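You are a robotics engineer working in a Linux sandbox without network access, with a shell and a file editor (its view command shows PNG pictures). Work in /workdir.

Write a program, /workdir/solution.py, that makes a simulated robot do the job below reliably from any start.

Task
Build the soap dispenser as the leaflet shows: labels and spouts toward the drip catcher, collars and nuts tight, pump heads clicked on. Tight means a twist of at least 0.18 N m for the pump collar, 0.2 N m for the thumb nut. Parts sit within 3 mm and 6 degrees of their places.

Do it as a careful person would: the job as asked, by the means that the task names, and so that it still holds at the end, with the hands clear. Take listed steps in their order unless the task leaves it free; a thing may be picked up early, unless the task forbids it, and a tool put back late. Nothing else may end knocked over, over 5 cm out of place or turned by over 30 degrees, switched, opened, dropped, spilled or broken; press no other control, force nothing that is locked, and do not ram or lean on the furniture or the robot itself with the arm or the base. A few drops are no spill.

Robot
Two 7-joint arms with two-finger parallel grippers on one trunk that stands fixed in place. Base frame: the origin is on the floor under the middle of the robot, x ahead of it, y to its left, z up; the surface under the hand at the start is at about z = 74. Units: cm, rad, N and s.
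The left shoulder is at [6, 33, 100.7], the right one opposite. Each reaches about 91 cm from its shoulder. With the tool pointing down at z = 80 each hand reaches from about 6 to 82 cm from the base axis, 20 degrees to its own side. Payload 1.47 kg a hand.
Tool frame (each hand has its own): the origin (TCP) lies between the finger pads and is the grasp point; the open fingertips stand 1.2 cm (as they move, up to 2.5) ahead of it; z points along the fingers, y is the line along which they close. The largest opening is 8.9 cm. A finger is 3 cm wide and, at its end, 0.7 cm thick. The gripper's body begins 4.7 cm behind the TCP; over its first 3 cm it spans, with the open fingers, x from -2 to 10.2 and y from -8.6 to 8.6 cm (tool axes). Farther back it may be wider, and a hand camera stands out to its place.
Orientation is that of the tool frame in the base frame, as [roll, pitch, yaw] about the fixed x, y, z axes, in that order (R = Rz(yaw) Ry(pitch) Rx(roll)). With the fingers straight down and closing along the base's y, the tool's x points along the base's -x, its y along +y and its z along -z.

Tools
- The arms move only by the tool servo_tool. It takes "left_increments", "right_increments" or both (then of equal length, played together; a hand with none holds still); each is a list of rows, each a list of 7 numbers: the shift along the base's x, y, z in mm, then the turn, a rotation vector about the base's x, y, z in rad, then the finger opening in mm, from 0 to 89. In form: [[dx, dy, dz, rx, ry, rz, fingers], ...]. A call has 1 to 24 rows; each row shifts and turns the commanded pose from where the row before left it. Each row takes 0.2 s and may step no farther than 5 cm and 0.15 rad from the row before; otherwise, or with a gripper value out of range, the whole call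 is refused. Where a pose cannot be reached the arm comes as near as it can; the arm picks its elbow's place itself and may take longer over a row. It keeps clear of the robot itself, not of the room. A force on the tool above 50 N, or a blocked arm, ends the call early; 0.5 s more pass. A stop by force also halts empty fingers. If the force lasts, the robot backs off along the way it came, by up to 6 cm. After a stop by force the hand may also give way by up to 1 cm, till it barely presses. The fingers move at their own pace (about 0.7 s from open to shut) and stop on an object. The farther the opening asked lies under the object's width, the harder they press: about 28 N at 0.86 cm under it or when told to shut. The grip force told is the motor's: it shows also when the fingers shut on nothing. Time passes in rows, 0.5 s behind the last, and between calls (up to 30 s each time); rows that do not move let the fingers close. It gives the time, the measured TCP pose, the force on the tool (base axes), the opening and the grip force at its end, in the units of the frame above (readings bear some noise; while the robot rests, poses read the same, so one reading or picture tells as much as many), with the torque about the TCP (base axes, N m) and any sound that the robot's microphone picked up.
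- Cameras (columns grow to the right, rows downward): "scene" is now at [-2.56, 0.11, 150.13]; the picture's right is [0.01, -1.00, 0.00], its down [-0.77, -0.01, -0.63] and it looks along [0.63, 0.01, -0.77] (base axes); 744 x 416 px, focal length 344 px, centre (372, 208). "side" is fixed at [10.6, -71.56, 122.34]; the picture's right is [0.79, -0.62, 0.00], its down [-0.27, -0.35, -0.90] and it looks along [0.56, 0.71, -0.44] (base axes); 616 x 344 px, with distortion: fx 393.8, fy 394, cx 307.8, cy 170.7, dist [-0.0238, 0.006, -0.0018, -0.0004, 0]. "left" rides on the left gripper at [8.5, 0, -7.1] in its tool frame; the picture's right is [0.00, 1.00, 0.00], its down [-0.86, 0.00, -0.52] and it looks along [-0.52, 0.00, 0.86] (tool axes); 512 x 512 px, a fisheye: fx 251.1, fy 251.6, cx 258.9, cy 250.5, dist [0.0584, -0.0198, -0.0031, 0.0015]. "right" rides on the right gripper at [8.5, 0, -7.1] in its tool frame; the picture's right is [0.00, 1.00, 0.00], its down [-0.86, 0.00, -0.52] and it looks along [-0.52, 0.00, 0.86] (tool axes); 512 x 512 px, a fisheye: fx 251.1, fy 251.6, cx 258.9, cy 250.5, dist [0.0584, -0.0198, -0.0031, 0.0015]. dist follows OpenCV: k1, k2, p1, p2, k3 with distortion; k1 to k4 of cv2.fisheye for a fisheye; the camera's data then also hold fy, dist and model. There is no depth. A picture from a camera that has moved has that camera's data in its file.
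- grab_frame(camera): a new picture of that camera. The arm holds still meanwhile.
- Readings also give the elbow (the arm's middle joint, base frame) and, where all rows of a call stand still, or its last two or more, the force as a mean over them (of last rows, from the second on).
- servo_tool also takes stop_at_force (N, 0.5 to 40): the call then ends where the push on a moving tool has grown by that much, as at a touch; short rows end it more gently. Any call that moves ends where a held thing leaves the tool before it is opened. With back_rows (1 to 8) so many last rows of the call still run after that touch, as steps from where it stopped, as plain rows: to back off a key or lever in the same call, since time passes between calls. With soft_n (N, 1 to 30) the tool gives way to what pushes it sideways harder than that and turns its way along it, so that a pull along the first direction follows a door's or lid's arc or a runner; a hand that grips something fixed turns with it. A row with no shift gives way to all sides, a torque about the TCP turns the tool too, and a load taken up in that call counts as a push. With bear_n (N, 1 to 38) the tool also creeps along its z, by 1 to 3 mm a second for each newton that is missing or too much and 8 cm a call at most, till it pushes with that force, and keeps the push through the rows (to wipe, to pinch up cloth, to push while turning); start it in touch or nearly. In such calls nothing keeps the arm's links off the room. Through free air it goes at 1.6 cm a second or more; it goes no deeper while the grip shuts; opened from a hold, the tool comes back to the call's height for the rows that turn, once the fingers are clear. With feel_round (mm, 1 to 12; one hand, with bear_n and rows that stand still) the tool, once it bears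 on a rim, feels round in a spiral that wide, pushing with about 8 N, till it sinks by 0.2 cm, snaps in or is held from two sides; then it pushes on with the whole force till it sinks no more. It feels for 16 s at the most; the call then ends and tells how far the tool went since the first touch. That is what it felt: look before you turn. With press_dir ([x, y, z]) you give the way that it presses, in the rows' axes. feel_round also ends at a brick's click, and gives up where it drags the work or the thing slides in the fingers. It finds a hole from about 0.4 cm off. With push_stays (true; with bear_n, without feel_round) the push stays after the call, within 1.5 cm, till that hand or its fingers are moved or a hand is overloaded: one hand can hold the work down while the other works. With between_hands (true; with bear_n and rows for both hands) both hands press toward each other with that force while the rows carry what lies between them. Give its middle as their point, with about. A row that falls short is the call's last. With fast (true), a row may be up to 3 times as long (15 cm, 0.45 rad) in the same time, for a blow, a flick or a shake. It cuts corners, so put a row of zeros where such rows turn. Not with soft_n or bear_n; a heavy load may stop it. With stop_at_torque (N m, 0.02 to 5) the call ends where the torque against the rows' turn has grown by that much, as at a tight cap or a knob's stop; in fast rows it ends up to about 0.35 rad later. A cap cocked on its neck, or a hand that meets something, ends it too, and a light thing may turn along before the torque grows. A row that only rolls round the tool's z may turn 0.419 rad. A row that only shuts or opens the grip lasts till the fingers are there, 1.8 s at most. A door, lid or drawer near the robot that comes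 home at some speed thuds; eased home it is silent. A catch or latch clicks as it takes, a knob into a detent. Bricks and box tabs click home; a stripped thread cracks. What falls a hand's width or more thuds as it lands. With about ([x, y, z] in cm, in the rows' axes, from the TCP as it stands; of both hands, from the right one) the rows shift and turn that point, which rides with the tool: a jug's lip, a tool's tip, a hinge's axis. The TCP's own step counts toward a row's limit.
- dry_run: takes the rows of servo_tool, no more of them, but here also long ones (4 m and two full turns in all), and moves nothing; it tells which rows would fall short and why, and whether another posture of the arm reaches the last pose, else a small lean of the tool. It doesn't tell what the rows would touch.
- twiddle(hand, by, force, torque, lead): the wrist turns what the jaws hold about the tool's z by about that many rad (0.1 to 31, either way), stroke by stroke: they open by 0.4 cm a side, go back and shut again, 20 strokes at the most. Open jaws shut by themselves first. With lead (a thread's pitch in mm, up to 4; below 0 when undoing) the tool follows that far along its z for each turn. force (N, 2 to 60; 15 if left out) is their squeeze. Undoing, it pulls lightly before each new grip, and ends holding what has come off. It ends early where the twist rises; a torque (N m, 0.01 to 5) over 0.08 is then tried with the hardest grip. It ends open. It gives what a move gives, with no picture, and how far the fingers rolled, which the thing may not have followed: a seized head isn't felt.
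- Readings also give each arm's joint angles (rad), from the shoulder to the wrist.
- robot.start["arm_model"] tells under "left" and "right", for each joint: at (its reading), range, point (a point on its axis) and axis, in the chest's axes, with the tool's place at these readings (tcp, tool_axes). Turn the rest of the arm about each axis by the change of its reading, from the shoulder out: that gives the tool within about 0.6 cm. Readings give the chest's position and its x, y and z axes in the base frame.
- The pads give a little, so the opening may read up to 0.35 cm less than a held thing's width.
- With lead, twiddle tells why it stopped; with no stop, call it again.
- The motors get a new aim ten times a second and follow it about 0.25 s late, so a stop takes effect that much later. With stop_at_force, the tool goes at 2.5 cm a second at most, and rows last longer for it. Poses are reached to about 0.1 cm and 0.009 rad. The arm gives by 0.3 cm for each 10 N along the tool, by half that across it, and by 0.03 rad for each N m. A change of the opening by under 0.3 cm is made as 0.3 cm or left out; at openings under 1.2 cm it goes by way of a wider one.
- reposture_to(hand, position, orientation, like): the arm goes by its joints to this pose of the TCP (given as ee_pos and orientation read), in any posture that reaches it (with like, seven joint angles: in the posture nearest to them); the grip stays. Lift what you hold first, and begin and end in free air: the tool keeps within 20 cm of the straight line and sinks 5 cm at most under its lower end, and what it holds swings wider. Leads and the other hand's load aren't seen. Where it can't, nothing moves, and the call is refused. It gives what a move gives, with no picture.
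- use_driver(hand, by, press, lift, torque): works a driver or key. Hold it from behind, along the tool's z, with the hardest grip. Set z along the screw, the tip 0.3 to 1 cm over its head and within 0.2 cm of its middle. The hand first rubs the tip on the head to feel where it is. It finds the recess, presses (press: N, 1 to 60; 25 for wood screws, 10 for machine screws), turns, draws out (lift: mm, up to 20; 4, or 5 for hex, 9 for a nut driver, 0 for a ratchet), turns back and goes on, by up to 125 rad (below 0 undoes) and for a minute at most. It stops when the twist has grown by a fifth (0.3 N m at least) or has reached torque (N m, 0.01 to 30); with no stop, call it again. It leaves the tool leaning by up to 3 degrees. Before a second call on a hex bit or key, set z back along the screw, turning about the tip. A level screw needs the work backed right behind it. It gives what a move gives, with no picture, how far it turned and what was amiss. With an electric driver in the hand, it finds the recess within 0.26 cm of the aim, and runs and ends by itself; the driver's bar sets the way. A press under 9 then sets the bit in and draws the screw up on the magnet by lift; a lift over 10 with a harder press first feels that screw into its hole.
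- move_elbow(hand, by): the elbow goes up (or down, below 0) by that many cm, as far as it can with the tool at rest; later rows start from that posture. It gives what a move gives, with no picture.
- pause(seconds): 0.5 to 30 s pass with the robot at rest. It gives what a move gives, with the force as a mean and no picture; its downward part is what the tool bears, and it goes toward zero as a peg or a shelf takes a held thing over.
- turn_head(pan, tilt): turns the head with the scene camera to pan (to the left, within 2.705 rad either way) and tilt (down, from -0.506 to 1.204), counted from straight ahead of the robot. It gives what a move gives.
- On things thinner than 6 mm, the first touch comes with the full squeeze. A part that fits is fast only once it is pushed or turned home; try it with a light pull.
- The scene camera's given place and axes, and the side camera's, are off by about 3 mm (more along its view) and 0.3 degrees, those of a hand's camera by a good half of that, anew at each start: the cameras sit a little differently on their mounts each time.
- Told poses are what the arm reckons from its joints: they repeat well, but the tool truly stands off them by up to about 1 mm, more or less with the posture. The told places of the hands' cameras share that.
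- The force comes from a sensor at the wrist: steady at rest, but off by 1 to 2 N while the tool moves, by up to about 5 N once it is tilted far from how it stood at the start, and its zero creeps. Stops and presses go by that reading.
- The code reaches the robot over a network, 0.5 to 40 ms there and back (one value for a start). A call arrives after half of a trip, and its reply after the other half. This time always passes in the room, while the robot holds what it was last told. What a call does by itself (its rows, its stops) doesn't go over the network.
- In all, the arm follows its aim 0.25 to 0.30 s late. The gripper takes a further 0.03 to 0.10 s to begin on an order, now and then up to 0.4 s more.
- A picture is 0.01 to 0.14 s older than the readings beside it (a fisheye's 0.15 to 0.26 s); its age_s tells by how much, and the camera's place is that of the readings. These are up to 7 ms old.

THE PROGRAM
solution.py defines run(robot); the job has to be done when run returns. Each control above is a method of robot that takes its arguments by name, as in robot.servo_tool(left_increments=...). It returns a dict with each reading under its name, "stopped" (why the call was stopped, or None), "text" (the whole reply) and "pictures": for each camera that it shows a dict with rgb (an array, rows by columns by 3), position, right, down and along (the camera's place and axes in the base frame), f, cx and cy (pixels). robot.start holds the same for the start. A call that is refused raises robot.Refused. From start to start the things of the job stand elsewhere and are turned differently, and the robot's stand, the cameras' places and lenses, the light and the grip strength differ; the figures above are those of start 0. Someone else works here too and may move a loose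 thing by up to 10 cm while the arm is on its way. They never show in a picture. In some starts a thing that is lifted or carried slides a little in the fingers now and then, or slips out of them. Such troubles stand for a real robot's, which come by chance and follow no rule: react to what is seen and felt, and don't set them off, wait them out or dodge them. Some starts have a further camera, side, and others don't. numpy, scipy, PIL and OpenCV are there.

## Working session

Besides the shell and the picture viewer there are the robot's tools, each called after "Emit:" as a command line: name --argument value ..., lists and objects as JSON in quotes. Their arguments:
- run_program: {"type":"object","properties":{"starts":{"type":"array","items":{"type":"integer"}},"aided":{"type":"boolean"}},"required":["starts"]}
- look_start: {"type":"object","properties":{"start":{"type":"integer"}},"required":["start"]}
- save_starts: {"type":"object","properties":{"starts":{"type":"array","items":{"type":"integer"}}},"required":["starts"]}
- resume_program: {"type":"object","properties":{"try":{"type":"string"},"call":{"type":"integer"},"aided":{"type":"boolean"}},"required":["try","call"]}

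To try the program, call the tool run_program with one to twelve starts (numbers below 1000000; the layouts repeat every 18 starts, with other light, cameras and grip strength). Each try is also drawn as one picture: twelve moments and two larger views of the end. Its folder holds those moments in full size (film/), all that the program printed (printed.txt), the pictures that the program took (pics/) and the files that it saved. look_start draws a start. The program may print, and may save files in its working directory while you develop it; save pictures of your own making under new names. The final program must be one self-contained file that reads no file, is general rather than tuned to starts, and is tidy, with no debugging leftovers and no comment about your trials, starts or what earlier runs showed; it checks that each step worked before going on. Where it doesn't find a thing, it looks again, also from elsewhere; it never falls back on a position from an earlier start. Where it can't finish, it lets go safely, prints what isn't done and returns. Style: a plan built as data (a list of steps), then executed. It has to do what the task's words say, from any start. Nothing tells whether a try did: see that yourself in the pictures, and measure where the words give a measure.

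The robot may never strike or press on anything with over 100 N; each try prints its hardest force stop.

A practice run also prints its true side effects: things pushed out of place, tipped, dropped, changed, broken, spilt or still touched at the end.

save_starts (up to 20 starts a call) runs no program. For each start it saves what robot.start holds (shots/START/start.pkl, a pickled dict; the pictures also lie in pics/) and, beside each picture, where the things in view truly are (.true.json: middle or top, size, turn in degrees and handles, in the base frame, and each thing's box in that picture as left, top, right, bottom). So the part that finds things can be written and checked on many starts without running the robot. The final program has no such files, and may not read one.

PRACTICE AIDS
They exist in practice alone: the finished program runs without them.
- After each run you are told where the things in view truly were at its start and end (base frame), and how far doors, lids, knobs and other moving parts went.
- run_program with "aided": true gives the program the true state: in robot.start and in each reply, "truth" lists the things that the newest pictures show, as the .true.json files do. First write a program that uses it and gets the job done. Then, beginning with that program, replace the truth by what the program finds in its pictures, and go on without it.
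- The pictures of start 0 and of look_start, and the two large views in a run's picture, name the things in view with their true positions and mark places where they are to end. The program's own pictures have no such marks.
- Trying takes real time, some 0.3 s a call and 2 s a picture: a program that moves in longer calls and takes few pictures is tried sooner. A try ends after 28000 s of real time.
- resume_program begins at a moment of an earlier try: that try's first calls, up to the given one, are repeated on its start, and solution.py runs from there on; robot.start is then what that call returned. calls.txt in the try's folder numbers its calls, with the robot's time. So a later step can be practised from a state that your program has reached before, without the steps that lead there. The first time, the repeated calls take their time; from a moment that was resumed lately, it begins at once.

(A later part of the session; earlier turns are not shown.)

View /workdir/runs/038_start201/film.png

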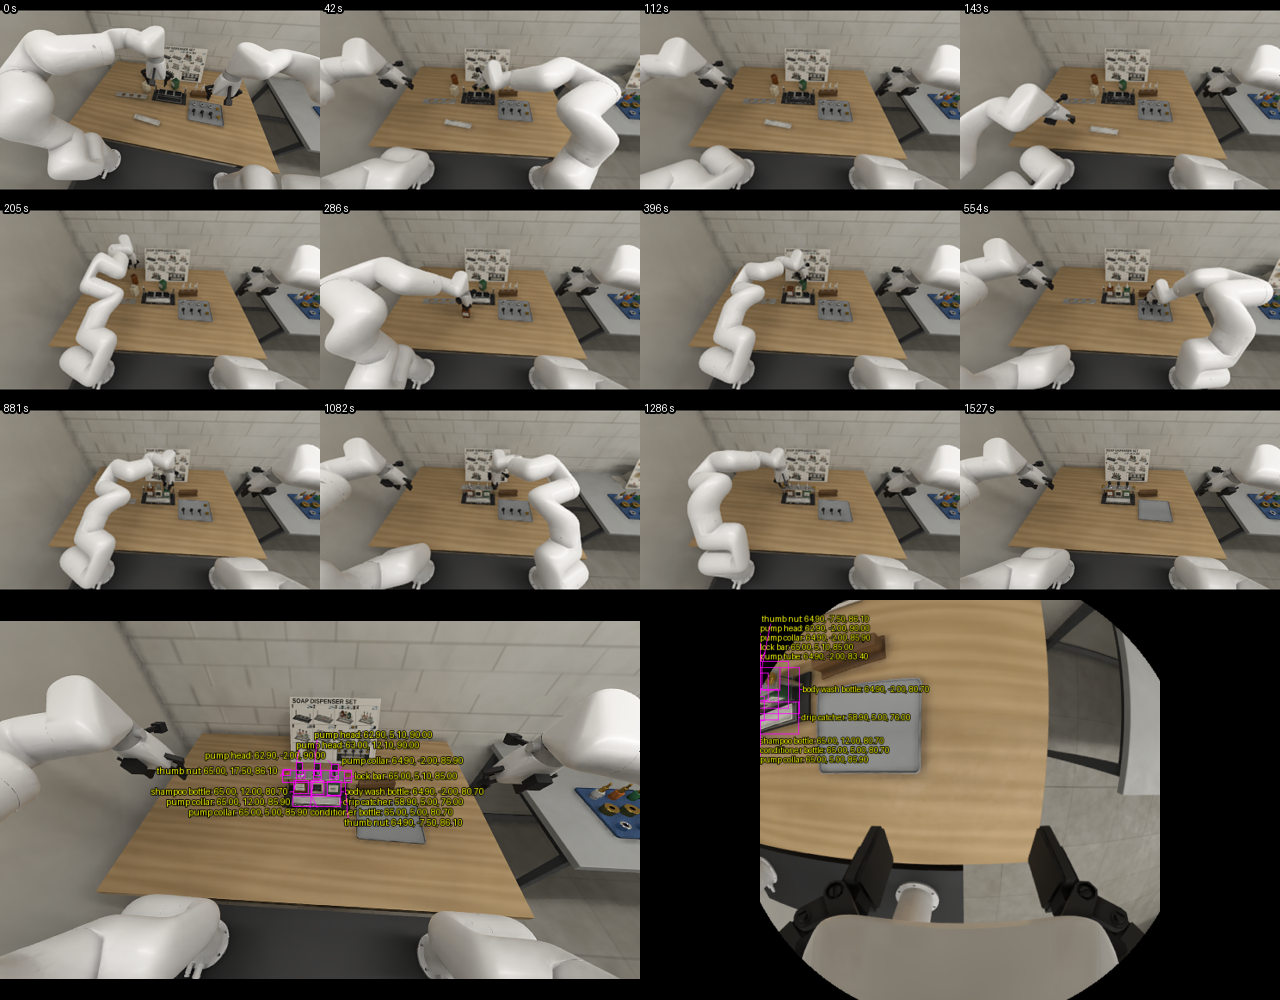

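Emit:
run_program --starts '[212,213,214,215,216,217,230,231,232,233,234,235]' --aided false

```text
start 212: the program ran to its end; ended at 1495 s after 456 calls; force stops 0; side effects: none; picture: runs/039_start212/film.png
truly, at the start (base frame, cm): shampoo bottle middle [84.9, 27.6, 79.5], turned 107.0 degrees; pump tube middle [70.9, -28.8, 81.3], turned 73.0 degrees; conditioner bottle middle [82.3, 36.1, 79.5], turned 97.0 degrees; pump tube middle [69.3, -34.1, 81.3], turned 73.0 degrees; body wash bottle middle [47.9, -7.5, 79.5], turned 73.0 degrees; pump tube middle [67.8, -39.3, 81.3], turned 73.0 degrees; lock bar middle [43.8, 37.8, 74.4], turned 18.0 degrees; drip catcher middle [36.0, 21.2, 74.8], turned 179.0 degrees; pump collar middle [52.6, -22.7, 75.2], turned 105.0 degrees; pump head middle [43.9, -25.0, 75.4], turned -75.0 degrees; pump collar middle [54.3, -28.8, 75.2], turned 105.0 degrees; pump head middle [45.6, -31.2, 75.4], turned -75.0 degrees; pump collar middle [55.9, -35.0, 75.2], turned 105.0 degrees; pump head middle [47.2, -37.4, 75.4], turned -75.0 degrees; thumb nut middle [56.4, -40.8, 75.1], turned 105.0 degrees; thumb nut middle [48.7, -42.9, 75.1], turned 105.0 degrees
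truly, at the end (base frame, cm): shampoo bottle middle [65.0, 7.1, 80.7], turned -90.0 degrees; pump tube middle [65.0, -7.0, 83.4], turned 89.0 degrees; conditioner bottle middle [65.0, 0.0, 80.7], turned -90.0 degrees; pump tube middle [65.0, 0.0, 83.4], turned 104.0 degrees; body wash bottle middle [65.0, -7.0, 80.7], turned -90.0 degrees; pump tube middle [65.1, 7.2, 83.4], turned 109.0 degrees; lock bar middle [65.0, 0.0, 85.0], turned -90.0 degrees; drip catcher middle [59.0, 0.0, 76.0], turned 90.0 degrees; pump collar middle [65.0, -7.0, 85.9], turned 119.0 degrees; pump head middle [63.0, -7.0, 90.0], turned -90.0 degrees; pump collar middle [65.0, 7.1, 85.9], turned 125.0 degrees; pump head middle [63.0, 7.1, 90.0], turned -90.0 degrees; pump collar middle [65.0, 0.0, 85.9], turned 122.0 degrees; pump head middle [63.0, 0.0, 90.0], turned -90.0 degrees; thumb nut middle [65.0, -12.5, 86.1], turned 106.0 degrees; thumb nut middle [65.0, 12.5, 86.1], turned 31.0 degrees
find the base and the parts
keep the lock bar in reach
keep the conditioner bottle in reach
keep the body wash bottle in reach
put the drip catcher in place
put the shampoo bottle in place
put the conditioner bottle in place
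put the body wash bottle in place
see that the drip catcher is still seated
put the shampoo tube in place
put the conditioner tube in place
put the body wash tube in place
put the shampoo collar in place
tighten the shampoo collar
put the conditioner collar in place
tighten the conditioner collar
put the body wash collar in place
tighten the body wash collar
put the lock bar in place
put the right thumb nut in place
  again: it slipped out of the fingers
tighten the right thumb nut
put the left thumb nut in place
tighten the left thumb nut
put the shampoo head in place
aim the spout of the shampoo head
put the conditioner head in place
aim the spout of the conditioner head
put the body wash head in place
aim the spout of the body wash head
The dispenser is built.

start 213: the program ran to its end; ended at 1396 s after 415 calls; force stops 0; side effects: none; picture: runs/039_start213/film.png
truly, at the start (base frame, cm): shampoo bottle middle [78.2, 12.0, 79.5], turned 31.0 degrees; pump tube middle [73.6, -25.2, 81.3], turned 89.0 degrees; conditioner bottle middle [78.1, -6.1, 79.5], turned 124.0 degrees; pump tube middle [73.4, -30.6, 81.3], turned 89.0 degrees; body wash bottle middle [73.1, 23.3, 79.5], turned -126.0 degrees; pump tube middle [73.3, -36.1, 81.3], turned 89.0 degrees; lock bar middle [47.9, 20.9, 74.4], turned -103.0 degrees; drip catcher middle [74.6, 41.0, 74.8], turned 138.0 degrees; pump collar middle [60.7, -21.3, 75.2], turned 98.0 degrees; pump head middle [51.8, -22.6, 75.4], turned -82.0 degrees; pump collar middle [61.6, -27.6, 75.2], turned 98.0 degrees; pump head middle [52.7, -28.9, 75.4], turned -82.0 degrees; pump collar middle [62.6, -34.0, 75.2], turned 98.0 degrees; pump head middle [53.7, -35.3, 75.4], turned -82.0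 degrees; thumb nut middle [62.4, -39.7, 75.1], turned 98.0 degrees; thumb nut middle [54.5, -40.9, 75.1], turned 98.0 degrees
truly, at the end (base frame, cm): shampoo bottle middle [65.0, 7.0, 80.7], turned -89.0 degrees; pump tube middle [65.0, -6.9, 83.4], turned 105.0 degrees; conditioner bottle middle [65.0, 0.0, 80.7], turned -89.0 degrees; pump tube middle [65.0, 0.1, 83.4], turned 103.0 degrees; body wash bottle middle [65.0, -7.0, 80.7], turned -89.0 degrees; pump tube middle [65.1, 7.0, 83.4], turned 120.0 degrees; lock bar middle [65.1, 0.0, 85.0], turned -90.0 degrees; drip catcher middle [59.0, 0.0, 76.0], turned 90.0 degrees; pump collar middle [65.0, -7.0, 85.9], turned 109.0 degrees; pump head middle [63.0, -6.9, 90.0], turned -89.0 degrees; pump collar middle [65.0, 7.0, 85.9], turned 115.0 degrees; pump head middle [63.1, 7.1, 90.0], turned -91.0 degrees; pump collar middle [65.0, 0.0, 85.9], turned 94.0 degrees; pump head middle [63.0, 0.1, 90.0], turned -91.0 degrees; thumb nut middle [65.0, -12.5, 86.1], turned 100.0 degrees; thumb nut middle [65.0, 12.5, 86.1], turned 41.0 degrees
find the base and the parts
keep the lock bar in reach
keep the conditioner bottle in reach
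keep the body wash bottle in reach
put the drip catcher in place
put the shampoo bottle in place
put the conditioner bottle in place
put the body wash bottle in place
see that the drip catcher is still seated
put the shampoo tube in place
put the conditioner tube in place
put the body wash tube in place
put the shampoo collar in place
tighten the shampoo collar
put the conditioner collar in place
tighten the conditioner collar
put the body wash collar in place
tighten the body wash collar
put the lock bar in place
put the right thumb nut in place
  again: it has been moved
tighten the right thumb nut
put the left thumb nut in place
tighten the left thumb nut
put the shampoo head in place
aim the spout of the shampoo head
put the conditioner head in place
aim the spout of the conditioner head
put the body wash head in place
aim the spout of the body wash head
The dispenser is built.

start 214: the program ran to its end; ended at 1381 s after 415 calls; force stops 0; side effects: none; picture: runs/039_start214/film.png
truly, at the start (base frame, cm): shampoo bottle middle [74.1, 43.5, 79.5], turned -98.0 degrees; pump tube middle [74.5, -21.8, 81.3], turned 105.0 degrees; conditioner bottle middle [44.4, 7.7, 79.5], turned -82.0 degrees; pump tube middle [75.9, -27.1, 81.3], turned 105.0 degrees; body wash bottle middle [37.2, 17.5, 79.5], turned -130.0 degrees; pump tube middle [77.4, -32.4, 81.3], turned 105.0 degrees; lock bar middle [78.3, 21.9, 74.4], turned -95.0 degrees; drip catcher middle [56.3, 50.1, 74.8], turned -167.0 degrees; pump collar middle [60.6, -21.6, 75.2], turned 89.0 degrees; pump head middle [51.6, -21.5, 75.4], turned -91.0 degrees; pump collar middle [60.5, -28.0, 75.2], turned 89.0 degrees; pump head middle [51.5, -27.9, 75.4], turned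 -91.0 degrees; pump collar middle [60.5, -34.4, 75.2], turned 89.0 degrees; pump head middle [51.5, -34.3, 75.4], turned -91.0 degrees; thumb nut middle [59.4, -40.1, 75.1], turned 89.0 degrees; thumb nut middle [51.4, -40.0, 75.1], turned 89.0 degrees
truly, at the end (base frame, cm): shampoo bottle middle [65.0, 12.1, 80.7], turned -89.0 degrees; pump tube middle [65.0, 12.0, 83.4], turned 137.0 degrees; conditioner bottle middle [65.0, 5.1, 80.7], turned -90.0 degrees; pump tube middle [65.0, 5.0, 83.4], turned 120.0 degrees; body wash bottle middle [65.0, -1.9, 80.7], turned -89.0 degrees; pump tube middle [65.0, -1.9, 83.4], turned 135.0 degrees; lock bar middle [65.1, 5.1, 85.0], turned 90.0 degrees; drip catcher middle [58.9, 5.0, 76.0], turned 90.0 degrees; pump collar middle [65.0, -1.9, 85.9], turned 102.0 degrees; pump head middle [63.0, -1.9, 90.0], turned -89.0 degrees; pump collar middle [65.0, 12.1, 85.9], turned 118.0 degrees; pump head middle [63.0, 12.0, 90.0], turned -90.0 degrees; pump collar middle [65.0, 5.1, 85.9], turned 94.0 degrees; pump head middle [63.0, 5.0, 90.0], turned -91.0 degrees; thumb nut middle [65.0, 17.5, 86.1], turned 31.0 degrees; thumb nut middle [65.0, -7.5, 86.1], turned 46.0 degrees
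find the base and the parts
keep the lock bar in reach
keep the conditioner bottle in reach
keep the body wash bottle in reach
put the drip catcher in place
put the shampoo bottle in place
put the conditioner bottle in place
put the body wash bottle in place
see that the drip catcher is still seated
put the shampoo tube in place
put the conditioner tube in place
put the body wash tube in place
put the shampoo collar in place
tighten the shampoo collar
put the conditioner collar in place
tighten the conditioner collar
put the body wash collar in place
tighten the body wash collar
put the lock bar in place
  again: the fingers didn't shut on it
put the right thumb nut in place
tighten the right thumb nut
put the left thumb nut in place
tighten the left thumb nut
put the shampoo head in place
aim the spout of the shampoo head
put the conditioner head in place
aim the spout of the conditioner head
put the body wash head in place
aim the spout of the body wash head
The dispenser is built.

start 215: the program ran to its end; ended at 1647 s after 534 calls; force stops 0; side effects: none; picture: runs/039_start215/film.png
truly, at the start (base frame, cm): shampoo bottle middle [53.1, 40.6, 79.5], turned 148.0 degrees; pump tube middle [67.6, -30.1, 81.3], turned 88.0 degrees; conditioner bottle middle [78.9, 11.7, 79.5], turned 54.0 degrees; pump tube middle [67.5, -35.6, 81.3], turned 88.0 degrees; body wash bottle middle [87.0, 25.6, 79.5], turned -125.0 degrees; pump tube middle [67.3, -41.1, 81.3], turned 88.0 degrees; lock bar middle [65.6, 31.0, 74.4], turned -72.0 degrees; drip catcher middle [46.0, 7.5, 74.8], turned 98.0 degrees; pump collar middle [53.9, -20.6, 75.2], turned 95.0 degrees; pump head middle [44.9, -21.4, 75.4], turned -85.0 degrees; pump collar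 middle [54.5, -26.9, 75.2], turned 95.0 degrees; pump head middle [45.5, -27.7, 75.4], turned -85.0 degrees; pump collar middle [55.0, -33.3, 75.2], turned 95.0 degrees; pump head middle [46.1, -34.1, 75.4], turned -85.0 degrees; thumb nut middle [54.6, -39.1, 75.1], turned 95.0 degrees; thumb nut middle [46.6, -39.8, 75.1], turned 95.0 degrees
truly, at the end (base frame, cm): shampoo bottle middle [70.0, 7.1, 80.7], turned -90.0 degrees; pump tube middle [69.9, -6.9, 83.4], turned 104.0 degrees; conditioner bottle middle [70.0, 0.1, 80.7], turned -89.0 degrees; pump tube middle [69.9, 7.1, 83.4], turned 118.0 degrees; body wash bottle middle [70.0, -7.0, 80.7], turned -89.0 degrees; pump tube middle [70.0, 0.1, 83.4], turned 128.0 degrees; lock bar middle [70.1, 0.0, 85.0], turned -90.0 degrees; drip catcher middle [63.9, 0.0, 76.0], turned 90.0 degrees; pump collar middle [70.0, 7.1, 85.9], turned 129.0 degrees; pump head middle [67.9, 7.1, 90.0], turned -89.0 degrees; pump collar middle [70.0, 0.1, 85.9], turned 109.0 degrees; pump head middle [68.0, 0.1, 90.0], turned -90.0 degrees; pump collar middle [70.0, -7.0, 85.9], turned 113.0 degrees; pump head middle [67.9, -6.9, 90.0], turned -91.0 degrees; thumb nut middle [70.0, 12.5, 86.1], turned 2.0 degrees; thumb nut middle [70.0, -12.5, 86.1], turned 31.0 degrees
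find the base and the parts
keep the lock bar in reach
keep the conditioner bottle in reach
keep the body wash bottle in reach
put the drip catcher in place
put the shampoo bottle in place
put the conditioner bottle in place
put the body wash bottle in place
see that the drip catcher is still seated
put the shampoo tube in place
put the conditioner tube in place
put the body wash tube in place
put the shampoo collar in place
tighten the shampoo collar
put the conditioner collar in place
tighten the conditioner collar
put the body wash collar in place
tighten the body wash collar
put the lock bar in place
  again: it slipped out of the fingers
put the right thumb nut in place
  again: it slipped out of the fingers
tighten the right thumb nut
put the left thumb nut in place
tighten the left thumb nut
put the shampoo head in place
aim the spout of the shampoo head
put the conditioner head in place
aim the spout of the conditioner head
put the body wash head in place
aim the spout of the body wash head
The dispenser is built.

start 216: the program ran to its end; ended at 1590 s after 517 calls; force stops 0; side effects: none; picture: runs/039_start216/film.png
truly, at the start (base frame, cm): shampoo bottle middle [80.2, 10.4, 79.5], turned 24.0 degrees; pump tube middle [76.1, -29.1, 81.3], turned 56.0 degrees; conditioner bottle middle [71.3, 22.7, 79.5], turned 49.0 degrees; pump tube middle [73.0, -33.7, 81.3], turned 56.0 degrees; body wash bottle middle [47.8, -1.3, 79.5], turned 4.0 degrees; pump tube middle [69.9, -38.2, 81.3], turned 56.0 degrees; lock bar middle [59.1, 32.4, 74.4], turned -90.0 degrees; drip catcher middle [43.5, 22.2, 74.8], turned -63.0 degrees; pump collar middle [58.3, -21.5, 75.2], turned 92.0 degrees; pump head middle [49.3, -21.9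, 75.4], turned -88.0 degrees; pump collar middle [58.6, -27.9, 75.2], turned 92.0 degrees; pump head middle [49.6, -28.3, 75.4], turned -88.0 degrees; pump collar middle [58.8, -34.3, 75.2], turned 92.0 degrees; pump head middle [49.8, -34.7, 75.4], turned -88.0 degrees; thumb nut middle [58.0, -40.0, 75.1], turned 92.0 degrees; thumb nut middle [50.0, -40.4, 75.1], turned 92.0 degrees
truly, at the end (base frame, cm): shampoo bottle middle [70.0, 7.0, 80.7], turned -90.0 degrees; pump tube middle [70.0, 0.1, 83.4], turned 74.0 degrees; conditioner bottle middle [70.0, 0.0, 80.7], turned -89.0 degrees; pump tube middle [70.0, -7.1, 83.4], turned 85.0 degrees; body wash bottle middle [70.0, -7.0, 80.7], turned -90.0 degrees; pump tube middle [70.0, 7.0, 83.4], turned 85.0 degrees; lock bar middle [70.0, 0.0, 85.0], turned -90.0 degrees; drip catcher middle [64.0, 0.0, 76.0], turned -90.0 degrees; pump collar middle [70.0, -7.0, 85.9], turned 51.0 degrees; pump head middle [68.0, 7.0, 90.0], turned -90.0 degrees; pump collar middle [70.0, 7.0, 85.9], turned 104.0 degrees; pump head middle [68.0, 0.1, 90.0], turned -90.0 degrees; pump collar middle [70.0, 0.0, 85.9], turned 107.0 degrees; pump head middle [68.0, -7.0, 90.0], turned -91.0 degrees; thumb nut middle [70.0, -12.5, 86.1], turned 49.0 degrees; thumb nut middle [70.0, 12.5, 86.1], turned 20.0 degrees
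find the base and the parts
keep the lock bar in reach
keep the conditioner bottle in reach
keep the body wash bottle in reach
put the drip catcher in place
put the shampoo bottle in place
put the conditioner bottle in place
  again: the conditioner doesn't go down to its seat
  again: it slipped out of the fingers
put the body wash bottle in place
see that the drip catcher is still seated
put the shampoo tube in place
put the conditioner tube in place
put the body wash tube in place
put the shampoo collar in place
tighten the shampoo collar
put the conditioner collar in place
tighten the conditioner collar
put the body wash collar in place
tighten the body wash collar
put the lock bar in place
put the right thumb nut in place
tighten the right thumb nut
put the left thumb nut in place
tighten the left thumb nut
put the shampoo head in place
aim the spout of the shampoo head
put the conditioner head in place
aim the spout of the conditioner head
put the body wash head in place
aim the spout of the body wash head
The dispenser is built.

start 217: the program ran to its end; ended at 1278 s after 374 calls; force stops 0; side effects: none; picture: runs/039_start217/film.png
truly, at the start (base frame, cm): shampoo bottle middle [68.9, 18.2, 79.5], turned -87.0 degrees; pump tube middle [73.4, -34.0, 81.3], turned 82.0 degrees; conditioner bottle middle [47.1, 16.5, 79.5], turned 42.0 degrees; pump tube middle [72.6, -39.5, 81.3], turned 82.0 degrees; body wash bottle middle [63.9, 31.6, 79.5], turned -16.0 degrees; pump tube middle [71.9, -44.9, 81.3], turned 82.0 degrees; lock bar middle [77.2, -2.7, 74.4], turned -104.0 degrees; drip catcher middle [34.8, -3.7, 74.8], turned 124.0 degrees; pump collar middle [57.4, -37.8, 75.2], turned 64.0 degrees; pump head middle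 [49.3, -33.9, 75.4], turned -116.0 degrees; pump collar middle [54.6, -43.5, 75.2], turned 64.0 degrees; pump head middle [46.5, -39.6, 75.4], turned -116.0 degrees; pump collar middle [51.9, -49.3, 75.2], turned 64.0 degrees; pump head middle [43.7, -45.4, 75.4], turned -116.0 degrees; thumb nut middle [48.5, -54.0, 75.1], turned 64.0 degrees; thumb nut middle [41.3, -50.5, 75.1], turned 64.0 degrees
truly, at the end (base frame, cm): shampoo bottle middle [65.0, -3.0, 80.7], turned -90.0 degrees; pump tube middle [65.0, -3.0, 83.4], turned 113.0 degrees; conditioner bottle middle [65.0, -10.0, 80.7], turned -90.0 degrees; pump tube middle [65.0, -9.9, 83.4], turned 110.0 degrees; body wash bottle middle [65.0, -17.0, 80.7], turned -90.0 degrees; pump tube middle [65.0, -17.0, 83.4], turned 99.0 degrees; lock bar middle [65.0, -10.1, 85.0], turned -90.0 degrees; drip catcher middle [58.9, -10.0, 76.0], turned 90.0 degrees; pump collar middle [65.0, -17.0, 85.9], turned 30.0 degrees; pump head middle [63.0, -17.0, 90.0], turned -90.0 degrees; pump collar middle [65.0, -3.0, 85.9], turned 95.0 degrees; pump head middle [63.0, -9.8, 90.0], turned -92.0 degrees; pump collar middle [65.0, -10.0, 85.9], turned 82.0 degrees; pump head middle [63.0, -2.9, 90.0], turned -92.0 degrees; thumb nut middle [65.0, -22.5, 86.1], turned 30.0 degrees; thumb nut middle [64.9, 2.5, 86.1], turned 33.0 degrees
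find the base and the parts
keep the lock bar in reach
keep the conditioner bottle in reach
keep the body wash bottle in reach
put the drip catcher in place
put the shampoo bottle in place
put the conditioner bottle in place
put the body wash bottle in place
see that the drip catcher is still seated
put the shampoo tube in place
put the conditioner tube in place
put the body wash tube in place
put the shampoo collar in place
tighten the shampoo collar
put the conditioner collar in place
tighten the conditioner collar
put the body wash collar in place
tighten the body wash collar
put the lock bar in place
put the right thumb nut in place
tighten the right thumb nut
put the left thumb nut in place
tighten the left thumb nut
put the shampoo head in place
aim the spout of the shampoo head
put the conditioner head in place
aim the spout of the conditioner head
put the body wash head in place
aim the spout of the body wash head
The dispenser is built.

start 230: the program ran to its end; ended at 1438 s after 435 calls; force stops 0; side effects: none; picture: runs/039_start230/film.png
truly, at the start (base frame, cm): shampoo bottle middle [84.9, 27.6, 79.5], turned 107.0 degrees; pump tube middle [70.9, -28.8, 81.3], turned 73.0 degrees; conditioner bottle middle [82.3, 36.1, 79.5], turned 97.0 degrees; pump tube middle [69.3, -34.1, 81.3], turned 73.0 degrees; body wash bottle middle [47.9, -7.5, 79.5], turned 73.0 degrees; pump tube middle [67.8, -39.3, 81.3], turned 73.0 degrees; lock bar middle [43.8, 37.8, 74.4], turned 18.0 degrees; drip catcher middle [36.0, 21.2, 74.8], turned 179.0 degrees; pump collar middle [52.6, -22.7, 75.2], turned 105.0 degrees; pump head middle [43.9, -25.0, 75.4], turned -75.0 degrees; pump collar middle [54.3, -28.8, 75.2], turned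 105.0 degrees; pump head middle [45.6, -31.2, 75.4], turned -75.0 degrees; pump collar middle [55.9, -35.0, 75.2], turned 105.0 degrees; pump head middle [47.2, -37.4, 75.4], turned -75.0 degrees; thumb nut middle [56.4, -40.8, 75.1], turned 105.0 degrees; thumb nut middle [48.7, -42.9, 75.1], turned 105.0 degrees
truly, at the end (base frame, cm): shampoo bottle middle [65.0, 7.1, 80.7], turned -90.0 degrees; pump tube middle [65.0, -7.0, 83.4], turned 89.0 degrees; conditioner bottle middle [65.0, 0.0, 80.7], turned -89.0 degrees; pump tube middle [65.0, 0.1, 83.4], turned 104.0 degrees; body wash bottle middle [65.0, -7.0, 80.7], turned -90.0 degrees; pump tube middle [65.0, 7.1, 83.4], turned 103.0 degrees; lock bar middle [65.1, 0.0, 85.0], turned -90.0 degrees; drip catcher middle [59.0, 0.0, 76.0], turned 90.0 degrees; pump collar middle [65.0, -7.0, 85.9], turned 117.0 degrees; pump head middle [63.0, -7.0, 90.0], turned -90.0 degrees; pump collar middle [65.0, 7.1, 85.9], turned 125.0 degrees; pump head middle [63.0, 7.1, 90.0], turned -90.0 degrees; pump collar middle [65.0, 0.0, 85.9], turned 102.0 degrees; pump head middle [62.9, 0.1, 90.0], turned -90.0 degrees; thumb nut middle [65.0, -12.5, 86.1], turned 47.0 degrees; thumb nut middle [65.0, 12.5, 86.1], turned 30.0 degrees
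find the base and the parts
keep the lock bar in reach
keep the conditioner bottle in reach
keep the body wash bottle in reach
put the drip catcher in place
put the shampoo bottle in place
put the conditioner bottle in place
put the body wash bottle in place
see that the drip catcher is still seated
put the shampoo tube in place
put the conditioner tube in place
put the body wash tube in place
put the shampoo collar in place
tighten the shampoo collar
put the conditioner collar in place
tighten the conditioner collar
put the body wash collar in place
tighten the body wash collar
put the lock bar in place
put the right thumb nut in place
tighten the right thumb nut
put the left thumb nut in place
tighten the left thumb nut
put the shampoo head in place
aim the spout of the shampoo head
put the conditioner head in place
aim the spout of the conditioner head
put the body wash head in place
aim the spout of the body wash head
The dispenser is built.

start 231: the program ran to its end; ended at 1342 s after 394 calls; force stops 0; side effects: none; picture: runs/039_start231/film.png
truly, at the start (base frame, cm): shampoo bottle middle [78.2, 12.0, 79.5], turned 31.0 degrees; pump tube middle [73.6, -25.2, 81.3], turned 89.0 degrees; conditioner bottle middle [78.1, -6.1, 79.5], turned 124.0 degrees; pump tube middle [73.4, -30.6, 81.3], turned 89.0 degrees; body wash bottle middle [73.1, 23.3, 79.5], turned -126.0 degrees; pump tube middle [73.3, -36.1, 81.3], turned 89.0 degrees; lock bar middle [47.9, 20.9, 74.4], turned -103.0 degrees; drip catcher middle [74.6, 41.0, 74.8], turned 138.0 degrees; pump collar middle [60.7, -21.3, 75.2], turned 98.0 degrees; pump head middle [51.8, -22.6, 75.4], turned -82.0 degrees; pump collar middle [61.6, -27.6, 75.2], turned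 98.0 degrees; pump head middle [52.7, -28.9, 75.4], turned -82.0 degrees; pump collar middle [62.6, -34.0, 75.2], turned 98.0 degrees; pump head middle [53.7, -35.3, 75.4], turned -82.0 degrees; thumb nut middle [62.4, -39.7, 75.1], turned 98.0 degrees; thumb nut middle [54.5, -40.9, 75.1], turned 98.0 degrees
truly, at the end (base frame, cm): shampoo bottle middle [65.0, 7.0, 80.7], turned -90.0 degrees; pump tube middle [65.0, -7.0, 83.4], turned 106.0 degrees; conditioner bottle middle [65.0, 0.0, 80.7], turned -89.0 degrees; pump tube middle [65.0, 0.0, 83.4], turned 104.0 degrees; body wash bottle middle [65.0, -7.0, 80.7], turned -90.0 degrees; pump tube middle [65.1, 7.0, 83.4], turned 118.0 degrees; lock bar middle [65.0, 0.0, 85.0], turned -90.0 degrees; drip catcher middle [59.0, 0.0, 76.0], turned 90.0 degrees; pump collar middle [65.0, -7.0, 85.9], turned 96.0 degrees; pump head middle [63.0, -7.0, 90.0], turned -90.0 degrees; pump collar middle [65.0, 7.0, 85.9], turned 113.0 degrees; pump head middle [63.1, 7.1, 90.0], turned -91.0 degrees; pump collar middle [65.0, 0.0, 85.9], turned 96.0 degrees; pump head middle [63.0, 0.1, 90.0], turned -91.0 degrees; thumb nut middle [65.0, -12.5, 86.1], turned 30.0 degrees; thumb nut middle [65.0, 12.5, 86.1], turned 42.0 degrees
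find the base and the parts
keep the lock bar in reach
keep the conditioner bottle in reach
keep the body wash bottle in reach
put the drip catcher in place
put the shampoo bottle in place
put the conditioner bottle in place
put the body wash bottle in place
see that the drip catcher is still seated
put the shampoo tube in place
put the conditioner tube in place
put the body wash tube in place
put the shampoo collar in place
tighten the shampoo collar
put the conditioner collar in place
tighten the conditioner collar
put the body wash collar in place
tighten the body wash collar
put the lock bar in place
put the right thumb nut in place
tighten the right thumb nut
put the left thumb nut in place
tighten the left thumb nut
put the shampoo head in place
aim the spout of the shampoo head
put the conditioner head in place
aim the spout of the conditioner head
put the body wash head in place
aim the spout of the body wash head
The dispenser is built.

start 232: the program ran to its end; ended at 1377 s after 413 calls; force stops 0; side effects: none; picture: runs/039_start232/film.png
truly, at the start (base frame, cm): shampoo bottle middle [74.1, 43.5, 79.5], turned -98.0 degrees; pump tube middle [74.5, -21.8, 81.3], turned 105.0 degrees; conditioner bottle middle [44.4, 7.7, 79.5], turned -82.0 degrees; pump tube middle [75.9, -27.1, 81.3], turned 105.0 degrees; body wash bottle middle [37.2, 17.5, 79.5], turned -130.0 degrees; pump tube middle [77.4, -32.4, 81.3], turned 105.0 degrees; lock bar middle [78.3, 21.9, 74.4], turned -95.0 degrees; drip catcher middle [56.3, 50.1, 74.8], turned -167.0 degrees; pump collar middle [60.6, -21.6, 75.2], turned 89.0 degrees; pump head middle [51.6, -21.5, 75.4], turned -91.0 degrees; pump collar middle [60.5, -28.0, 75.2],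 turned 89.0 degrees; pump head middle [51.5, -27.9, 75.4], turned -91.0 degrees; pump collar middle [60.5, -34.4, 75.2], turned 89.0 degrees; pump head middle [51.5, -34.3, 75.4], turned -91.0 degrees; thumb nut middle [59.4, -40.1, 75.1], turned 89.0 degrees; thumb nut middle [51.4, -40.0, 75.1], turned 89.0 degrees
truly, at the end (base frame, cm): shampoo bottle middle [65.0, 12.1, 80.7], turned -89.0 degrees; pump tube middle [65.0, 12.1, 83.4], turned 137.0 degrees; conditioner bottle middle [65.1, 5.1, 80.7], turned -90.0 degrees; pump tube middle [65.1, 5.1, 83.4], turned 120.0 degrees; body wash bottle middle [65.0, -1.9, 80.7], turned -90.0 degrees; pump tube middle [65.0, -1.9, 83.4], turned 136.0 degrees; lock bar middle [65.0, 5.1, 85.0], turned 90.0 degrees; drip catcher middle [58.9, 4.9, 76.0], turned 90.0 degrees; pump collar middle [65.0, -1.9, 85.9], turned 102.0 degrees; pump head middle [63.0, -1.9, 90.0], turned -90.0 degrees; pump collar middle [65.0, 12.1, 85.9], turned 119.0 degrees; pump head middle [63.0, 12.1, 90.0], turned -90.0 degrees; pump collar middle [65.1, 5.1, 85.9], turned 94.0 degrees; pump head middle [63.1, 5.2, 90.0], turned -90.0 degrees; thumb nut middle [65.0, 17.5, 86.1], turned 28.0 degrees; thumb nut middle [65.0, -7.5, 86.1], turned 43.0 degrees
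find the base and the parts
keep the lock bar in reach
keep the conditioner bottle in reach
keep the body wash bottle in reach
put the drip catcher in place
put the shampoo bottle in place
put the conditioner bottle in place
put the body wash bottle in place
see that the drip catcher is still seated
put the shampoo tube in place
put the conditioner tube in place
put the body wash tube in place
put the shampoo collar in place
tighten the shampoo collar
put the conditioner collar in place
tighten the conditioner collar
put the body wash collar in place
tighten the body wash collar
put the lock bar in place
  again: it has been moved
put the right thumb nut in place
tighten the right thumb nut
put the left thumb nut in place
tighten the left thumb nut
put the shampoo head in place
aim the spout of the shampoo head
put the conditioner head in place
aim the spout of the conditioner head
put the body wash head in place
aim the spout of the body wash head
The dispenser is built.

start 233: the program ran to its end; ended at 1718 s after 548 calls; force stops 0; side effects: none; picture: runs/039_start233/film.png
truly, at the start (base frame, cm): shampoo bottle middle [53.1, 40.6, 79.5], turned 148.0 degrees; pump tube middle [67.6, -30.1, 81.3], turned 88.0 degrees; conditioner bottle middle [78.9, 11.7, 79.5], turned 54.0 degrees; pump tube middle [67.5, -35.6, 81.3], turned 88.0 degrees; body wash bottle middle [87.0, 25.6, 79.5], turned -125.0 degrees; pump tube middle [67.3, -41.1, 81.3], turned 88.0 degrees; lock bar middle [65.6, 31.0, 74.4], turned -72.0 degrees; drip catcher middle [46.0, 7.5, 74.8], turned 98.0 degrees; pump collar middle [53.9, -20.6, 75.2], turned 95.0 degrees; pump head middle [44.9, -21.4, 75.4], turned -85.0 degrees; pump collar middle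 [54.5, -26.9, 75.2], turned 95.0 degrees; pump head middle [45.5, -27.7, 75.4], turned -85.0 degrees; pump collar middle [55.0, -33.3, 75.2], turned 95.0 degrees; pump head middle [46.1, -34.1, 75.4], turned -85.0 degrees; thumb nut middle [54.6, -39.1, 75.1], turned 95.0 degrees; thumb nut middle [46.6, -39.8, 75.1], turned 95.0 degrees
truly, at the end (base frame, cm): shampoo bottle middle [70.0, 7.1, 80.7], turned -89.0 degrees; pump tube middle [69.9, -6.9, 83.4], turned 105.0 degrees; conditioner bottle middle [70.0, 0.1, 80.7], turned -90.0 degrees; pump tube middle [70.0, 7.0, 83.4], turned 119.0 degrees; body wash bottle middle [69.9, -6.9, 80.7], turned -90.0 degrees; pump tube middle [70.0, 0.1, 83.4], turned 118.0 degrees; lock bar middle [70.0, 0.2, 85.0], turned -90.0 degrees; drip catcher middle [63.9, 0.0, 76.0], turned 90.0 degrees; pump collar middle [69.9, -6.9, 85.9], turned 109.0 degrees; pump head middle [68.0, 7.0, 90.0], turned -89.0 degrees; pump collar middle [70.0, 0.1, 85.9], turned 100.0 degrees; pump head middle [68.0, 0.1, 90.0], turned -90.0 degrees; pump collar middle [70.0, 7.1, 85.9], turned 106.0 degrees; pump head middle [67.9, -6.8, 90.1], turned -92.0 degrees; thumb nut middle [70.0, -12.4, 86.1], turned 31.0 degrees; thumb nut middle [70.0, 12.6, 86.1], turned -89.0 degrees
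find the base and the parts
keep the lock bar in reach
keep the conditioner bottle in reach
keep the body wash bottle in reach
put the drip catcher in place
put the shampoo bottle in place
  again: it slipped out of the fingers
put the conditioner bottle in place
put the body wash bottle in place
see that the drip catcher is still seated
put the shampoo tube in place
put the conditioner tube in place
put the body wash tube in place
put the shampoo collar in place
tighten the shampoo collar
put the conditioner collar in place
tighten the conditioner collar
put the body wash collar in place
tighten the body wash collar
put the lock bar in place
put the right thumb nut in place
tighten the right thumb nut
put the left thumb nut in place
  again: it has been moved
  again: it slipped out of the fingers
tighten the left thumb nut
put the shampoo head in place
aim the spout of the shampoo head
put the conditioner head in place
aim the spout of the conditioner head
put the body wash head in place
aim the spout of the body wash head
The dispenser is built.

start 234: the program ran to its end; ended at 1375 s after 399 calls; force stops 0; side effects: none; picture: runs/039_start234/film.png
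truly, at the start (base frame, cm): shampoo bottle middle [80.2, 10.4, 79.5], turned 24.0 degrees; pump tube middle [76.1, -29.1, 81.3], turned 56.0 degrees; conditioner bottle middle [71.3, 22.7, 79.5], turned 49.0 degrees; pump tube middle [73.0, -33.7, 81.3], turned 56.0 degrees; body wash bottle middle [47.8, -1.3, 79.5], turned 4.0 degrees; pump tube middle [69.9, -38.2, 81.3], turned 56.0 degrees; lock bar middle [59.1, 32.4, 74.4], turned -90.0 degrees; drip catcher middle [43.5, 22.2, 74.8], turned -63.0 degrees; pump collar middle [58.3, -21.5, 75.2], turned 92.0 degrees; pump head middle [49.3, -21.9, 75.4], turned -88.0 degrees; pump collar middle [58.6, -27.9, 75.2], turned 92.0 degrees; pump head middle [49.6, -28.3, 75.4], turned -88.0 degrees; pump collar middle [58.8, -34.3, 75.2], turned 92.0 degrees; pump head middle [49.8, -34.7, 75.4], turned -88.0 degrees; thumb nut middle [58.0, -40.0, 75.1], turned 92.0 degrees; thumb nut middle [50.0, -40.4, 75.1], turned 92.0 degrees
truly, at the end (base frame, cm): shampoo bottle middle [70.0, 7.0, 80.7], turned -90.0 degrees; pump tube middle [70.0, 0.1, 83.4], turned 75.0 degrees; conditioner bottle middle [70.0, 0.0, 80.7], turned -89.0 degrees; pump tube middle [69.9, -7.0, 83.4], turned 83.0 degrees; body wash bottle middle [70.0, -7.0, 80.7], turned -91.0 degrees; pump tube middle [70.0, 7.0, 83.4], turned 87.0 degrees; lock bar middle [70.0, 0.1, 85.0], turned -90.0 degrees; drip catcher middle [64.0, -0.1, 76.0], turned -90.0 degrees; pump collar middle [70.0, -7.0, 85.9], turned 112.0 degrees; pump head middle [68.0, 7.0, 90.0], turned -90.0 degrees; pump collar middle [70.0, 7.0, 85.9], turned 106.0 degrees; pump head middle [68.0, 0.1, 90.0], turned -91.0 degrees; pump collar middle [70.0, 0.0, 85.9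], turned 93.0 degrees; pump head middle [67.9, -6.9, 90.0], turned -90.0 degrees; thumb nut middle [70.0, 12.5, 86.1], turned 35.0 degrees; thumb nut middle [70.0, -12.5, 86.1], turned 49.0 degrees
find the base and the parts
keep the lock bar in reach
keep the conditioner bottle in reach
keep the body wash bottle in reach
put the drip catcher in place
put the shampoo bottle in place
put the conditioner bottle in place
put the body wash bottle in place
see that the drip catcher is still seated
put the shampoo tube in place
put the conditioner tube in place
put the body wash tube in place
put the shampoo collar in place
tighten the shampoo collar
put the conditioner collar in place
  again: it has been moved
tighten the conditioner collar
put the body wash collar in place
tighten the body wash collar
put the lock bar in place
put the right thumb nut in place
tighten the right thumb nut
put the left thumb nut in place
tighten the left thumb nut
put the shampoo head in place
aim the spout of the shampoo head
put the conditioner head in place
aim the spout of the conditioner head
put the body wash head in place
aim the spout of the body wash head
The dispenser is built.

start 235: the program ran to its end; ended at 1305 s after 389 calls; force stops 0; side effects: none; picture: runs/039_start235/film.png
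truly, at the start (base frame, cm): shampoo bottle middle [68.9, 18.2, 79.5], turned -87.0 degrees; pump tube middle [73.4, -34.0, 81.3], turned 82.0 degrees; conditioner bottle middle [47.1, 16.5, 79.5], turned 42.0 degrees; pump tube middle [72.6, -39.4, 81.3], turned 82.0 degrees; body wash bottle middle [63.9, 31.6, 79.5], turned -16.0 degrees; pump tube middle [71.9, -44.9, 81.3], turned 82.0 degrees; lock bar middle [77.2, -2.6, 74.4], turned -104.0 degrees; drip catcher middle [34.9, -3.7, 74.8], turned 124.0 degrees; pump collar middle [57.4, -37.8, 75.2], turned 64.0 degrees; pump head middle [49.3, -33.9, 75.4], turned -116.0 degrees; pump collar middle [54.7, -43.5, 75.2], turned 64.0 degrees; pump head middle [46.5, -39.6, 75.4], turned -116.0 degrees; pump collar middle [51.9, -49.3, 75.2], turned 64.0 degrees; pump head middle [43.8, -45.4, 75.4], turned -116.0 degrees; thumb nut middle [48.5, -54.0, 75.1], turned 64.0 degrees; thumb nut middle [41.3, -50.5, 75.1], turned 64.0 degrees
truly, at the end (base frame, cm): shampoo bottle middle [65.0, -2.9, 80.7], turned -90.0 degrees; pump tube middle [65.0, -3.0, 83.4], turned 113.0 degrees; conditioner bottle middle [65.0, -9.9, 80.7], turned -90.0 degrees; pump tube middle [65.0, -9.9, 83.4], turned 111.0 degrees; body wash bottle middle [65.0, -17.0, 80.7], turned -89.0 degrees; pump tube middle [65.0, -16.9, 83.4], turned 98.0 degrees; lock bar middle [64.9, -10.1, 85.0], turned -90.0 degrees; drip catcher middle [58.9, -10.0, 76.0], turned 90.0 degrees; pump collar middle [65.0, -9.9, 85.9], turned 88.0 degrees; pump head middle [63.0, -16.9, 90.1], turned -90.0 degrees; pump collar middle [65.0, -2.9, 85.9], turned 90.0 degrees; pump head middle [63.1, -9.9, 90.1], turned -90.0 degrees; pump collar middle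 [65.0, -17.0, 85.9], turned 76.0 degrees; pump head middle [63.0, -2.9, 90.1], turned -91.0 degrees; thumb nut middle [65.0, 2.5, 86.1], turned 19.0 degrees; thumb nut middle [65.0, -22.5, 86.1], turned 33.0 degrees
find the base and the parts
keep the lock bar in reach
keep the conditioner bottle in reach
keep the body wash bottle in reach
put the drip catcher in place
put the shampoo bottle in place
put the conditioner bottle in place
put the body wash bottle in place
see that the drip catcher is still seated
put the shampoo tube in place
put the conditioner tube in place
put the body wash tube in place
put the shampoo collar in place
tighten the shampoo collar
put the conditioner collar in place
tighten the conditioner collar
put the body wash collar in place
tighten the body wash collar
put the lock bar in place
put the right thumb nut in place
tighten the right thumb nut
put the left thumb nut in place
tighten the left thumb nut
put the shampoo head in place
aim the spout of the shampoo head
put the conditioner head in place
aim the spout of the conditioner head
put the body wash head in place
aim the spout of the body wash head
The dispenser is built.
```

```bash
cd /workdir && cmp solution.py runs/039_start235/solution.py && echo same; head -30 runs/039_start235/calls.txt | cut -c1-220; echo ...; grep -n "twiddle" runs/039_start235/calls.txt | cut -c1-260 | head -30; ls runs/039_start235 runs/039_start235/film
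```

```text
same
1 5.4 s servo_tool
2 8.1 s servo_tool
3 13.5 s servo_tool
4 16.1 s servo_tool
5 17.1 s turn_head
6 17.2 s grab_frame
7 17.2 s grab_frame
8 17.2 s grab_frame
9 20.6 s servo_tool
10 20.6 s grab_frame
11 24.2 s servo_tool
12 24.2 s grab_frame
13 27.8 s servo_tool
14 30.9 s servo_tool
15 30.9 s grab_frame
16 34.5 s servo_tool
17 34.5 s grab_frame
18 41.5 s servo_tool
19 41.5 s grab_frame
20 46.3 s servo_tool
21 46.3 s grab_frame
22 51.7 s servo_tool
23 53.1 s servo_tool
24 53.1 s grab_frame
25 58.5 s servo_tool
26 59.5 s servo_tool
27 64.8 s servo_tool
28 64.8 s grab_frame
29 69.6 s servo_tool
30 69.6 s grab_frame
...
210:210 529.4 s twiddle
236:236 640.1 s twiddle
262:262 750.0 s twiddle
302:302 881.1 s twiddle
304:304 941.4 s twiddle
306:306 987.7 s twiddle
330:330 1086.7 s twiddle
332:332 1148.7 s twiddle
334:334 1195.0 s twiddle
runs/039_start235:
calls.txt
film
film.png
pics
printed.txt
solution.py

runs/039_start235/film:
00_0s.png
01_24s.png
02_75s.png
03_125s.png
04_159s.png
05_231s.png
06_294s.png
07_412s.png
08_561s.png
09_792s.png
10_1210s.png
11_1305s.png
```

```bash
cd /workdir && grep -n "def tighten" -A48 solution.py | head -120; grep -n -i "snap\|click" solution.py
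```

```text
2100:    def tighten(self, place):
2101-        """Screw down a part that rests on its thread, till the twist asked for."""
2102-        thing, opening = self.built[place], HANDLING[place.kind].opening
2103-        needed = 2 * math.pi * place.sink / place.lead
2104-        hand = min(HANDS, key=lambda hand: from_above(hand, thing, 0)[2, 2] - 1e-5 * (self.arms[hand] is self.active))
2105-        arm, yaw = self.use(hand), outward(hand, thing.pose[:3, 3])
2106-        arm.opening = opening
2107-        self.approach(arm, from_above(hand, thing, yaw, HOVER))
2108-        thing.pose = self.confirm(thing, arm.look())
2109-        arm, arm.opening = self.use(hand), opening
2110-        self.travel(arm, from_above(hand, thing, yaw, 4))
2111-        if arm.lower(from_above(hand, thing, yaw), 6) > 0.35:
2112-            raise Setback("the fingers met something on the way down")
2113-
2114-        def screw(by, **options):
2115-            rolled, why = arm.twiddle(by=by, lead=math.copysign(10 * place.lead, by), **options)
2116-            thing.screwed = max(0.0, thing.screwed + math.copysign(rolled, by))
2117-            thing.pose[2, 3] = self.goal(place)[2, 3] - place.sink * min(1.0, thing.screwed / needed)
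2118-            return why
2119-
2120-        spell = 4.2 if arm.aim[2, 2] > -math.cos(rad(1.2)) else 15      # a leaning hand drifts off the axis
2121-        for _ in range(math.ceil(2 * needed / spell)):
2122-            why = screw(spell, torque=place.torque)
2123-            if why:
2124-                break
2125-            arm.glide(from_above(hand, thing, arm.state[3]), pace=0.5)
2126-        if "torque" not in why:
2127-            raise Setback(f"the {place.name} doesn't come tight: {why or 'it turns freely'}")
2128-        if thing.screwed < 0.75 * needed:
2129-            screw(-min(thing.screwed + 1, 30))
2130-            arm.opening = 0
2131-            arm.lower(from_above(hand, thing, arm.state[3]), 3)
2132-            raise Setback(f"the {place.name} went on askew")
2133-        self.back_off(arm)
2134-        thing.pose = shifted(self.goal(place), -place.sink * UP)
2135-        self.confirm(thing, arm.look())
2136-        return True
2137-
2138-    def stand_clear(self, setback):
2139-        """Put down what is held, as well as can be, and take the hand away."""
2140-        for _ in range(5):
2141-            try:
2142-                self.recover(setback)
2143-                if self.active:
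2144-                    self.park(self.active)
2145-                return
2146-            except Exception as error:
2147-                print(f"  while clearing: {error!r}")
2148-                setback = error
1603:    sink: float = 0.0          # how much lower it sits once screwed or clicked home
2054:            self.click_on(place)
2080:        """Turn a clicked-on head till its spout points at the drip catcher."""
2092:    def click_on(self, place):
2096:            if "snap" in arm.heard or "click" in arm.heard or (arm.pose @ self.hold.pose)[2, 3] < home + 0.1:
2098:        raise Setback(f"the {place.name} doesn't click on")
```

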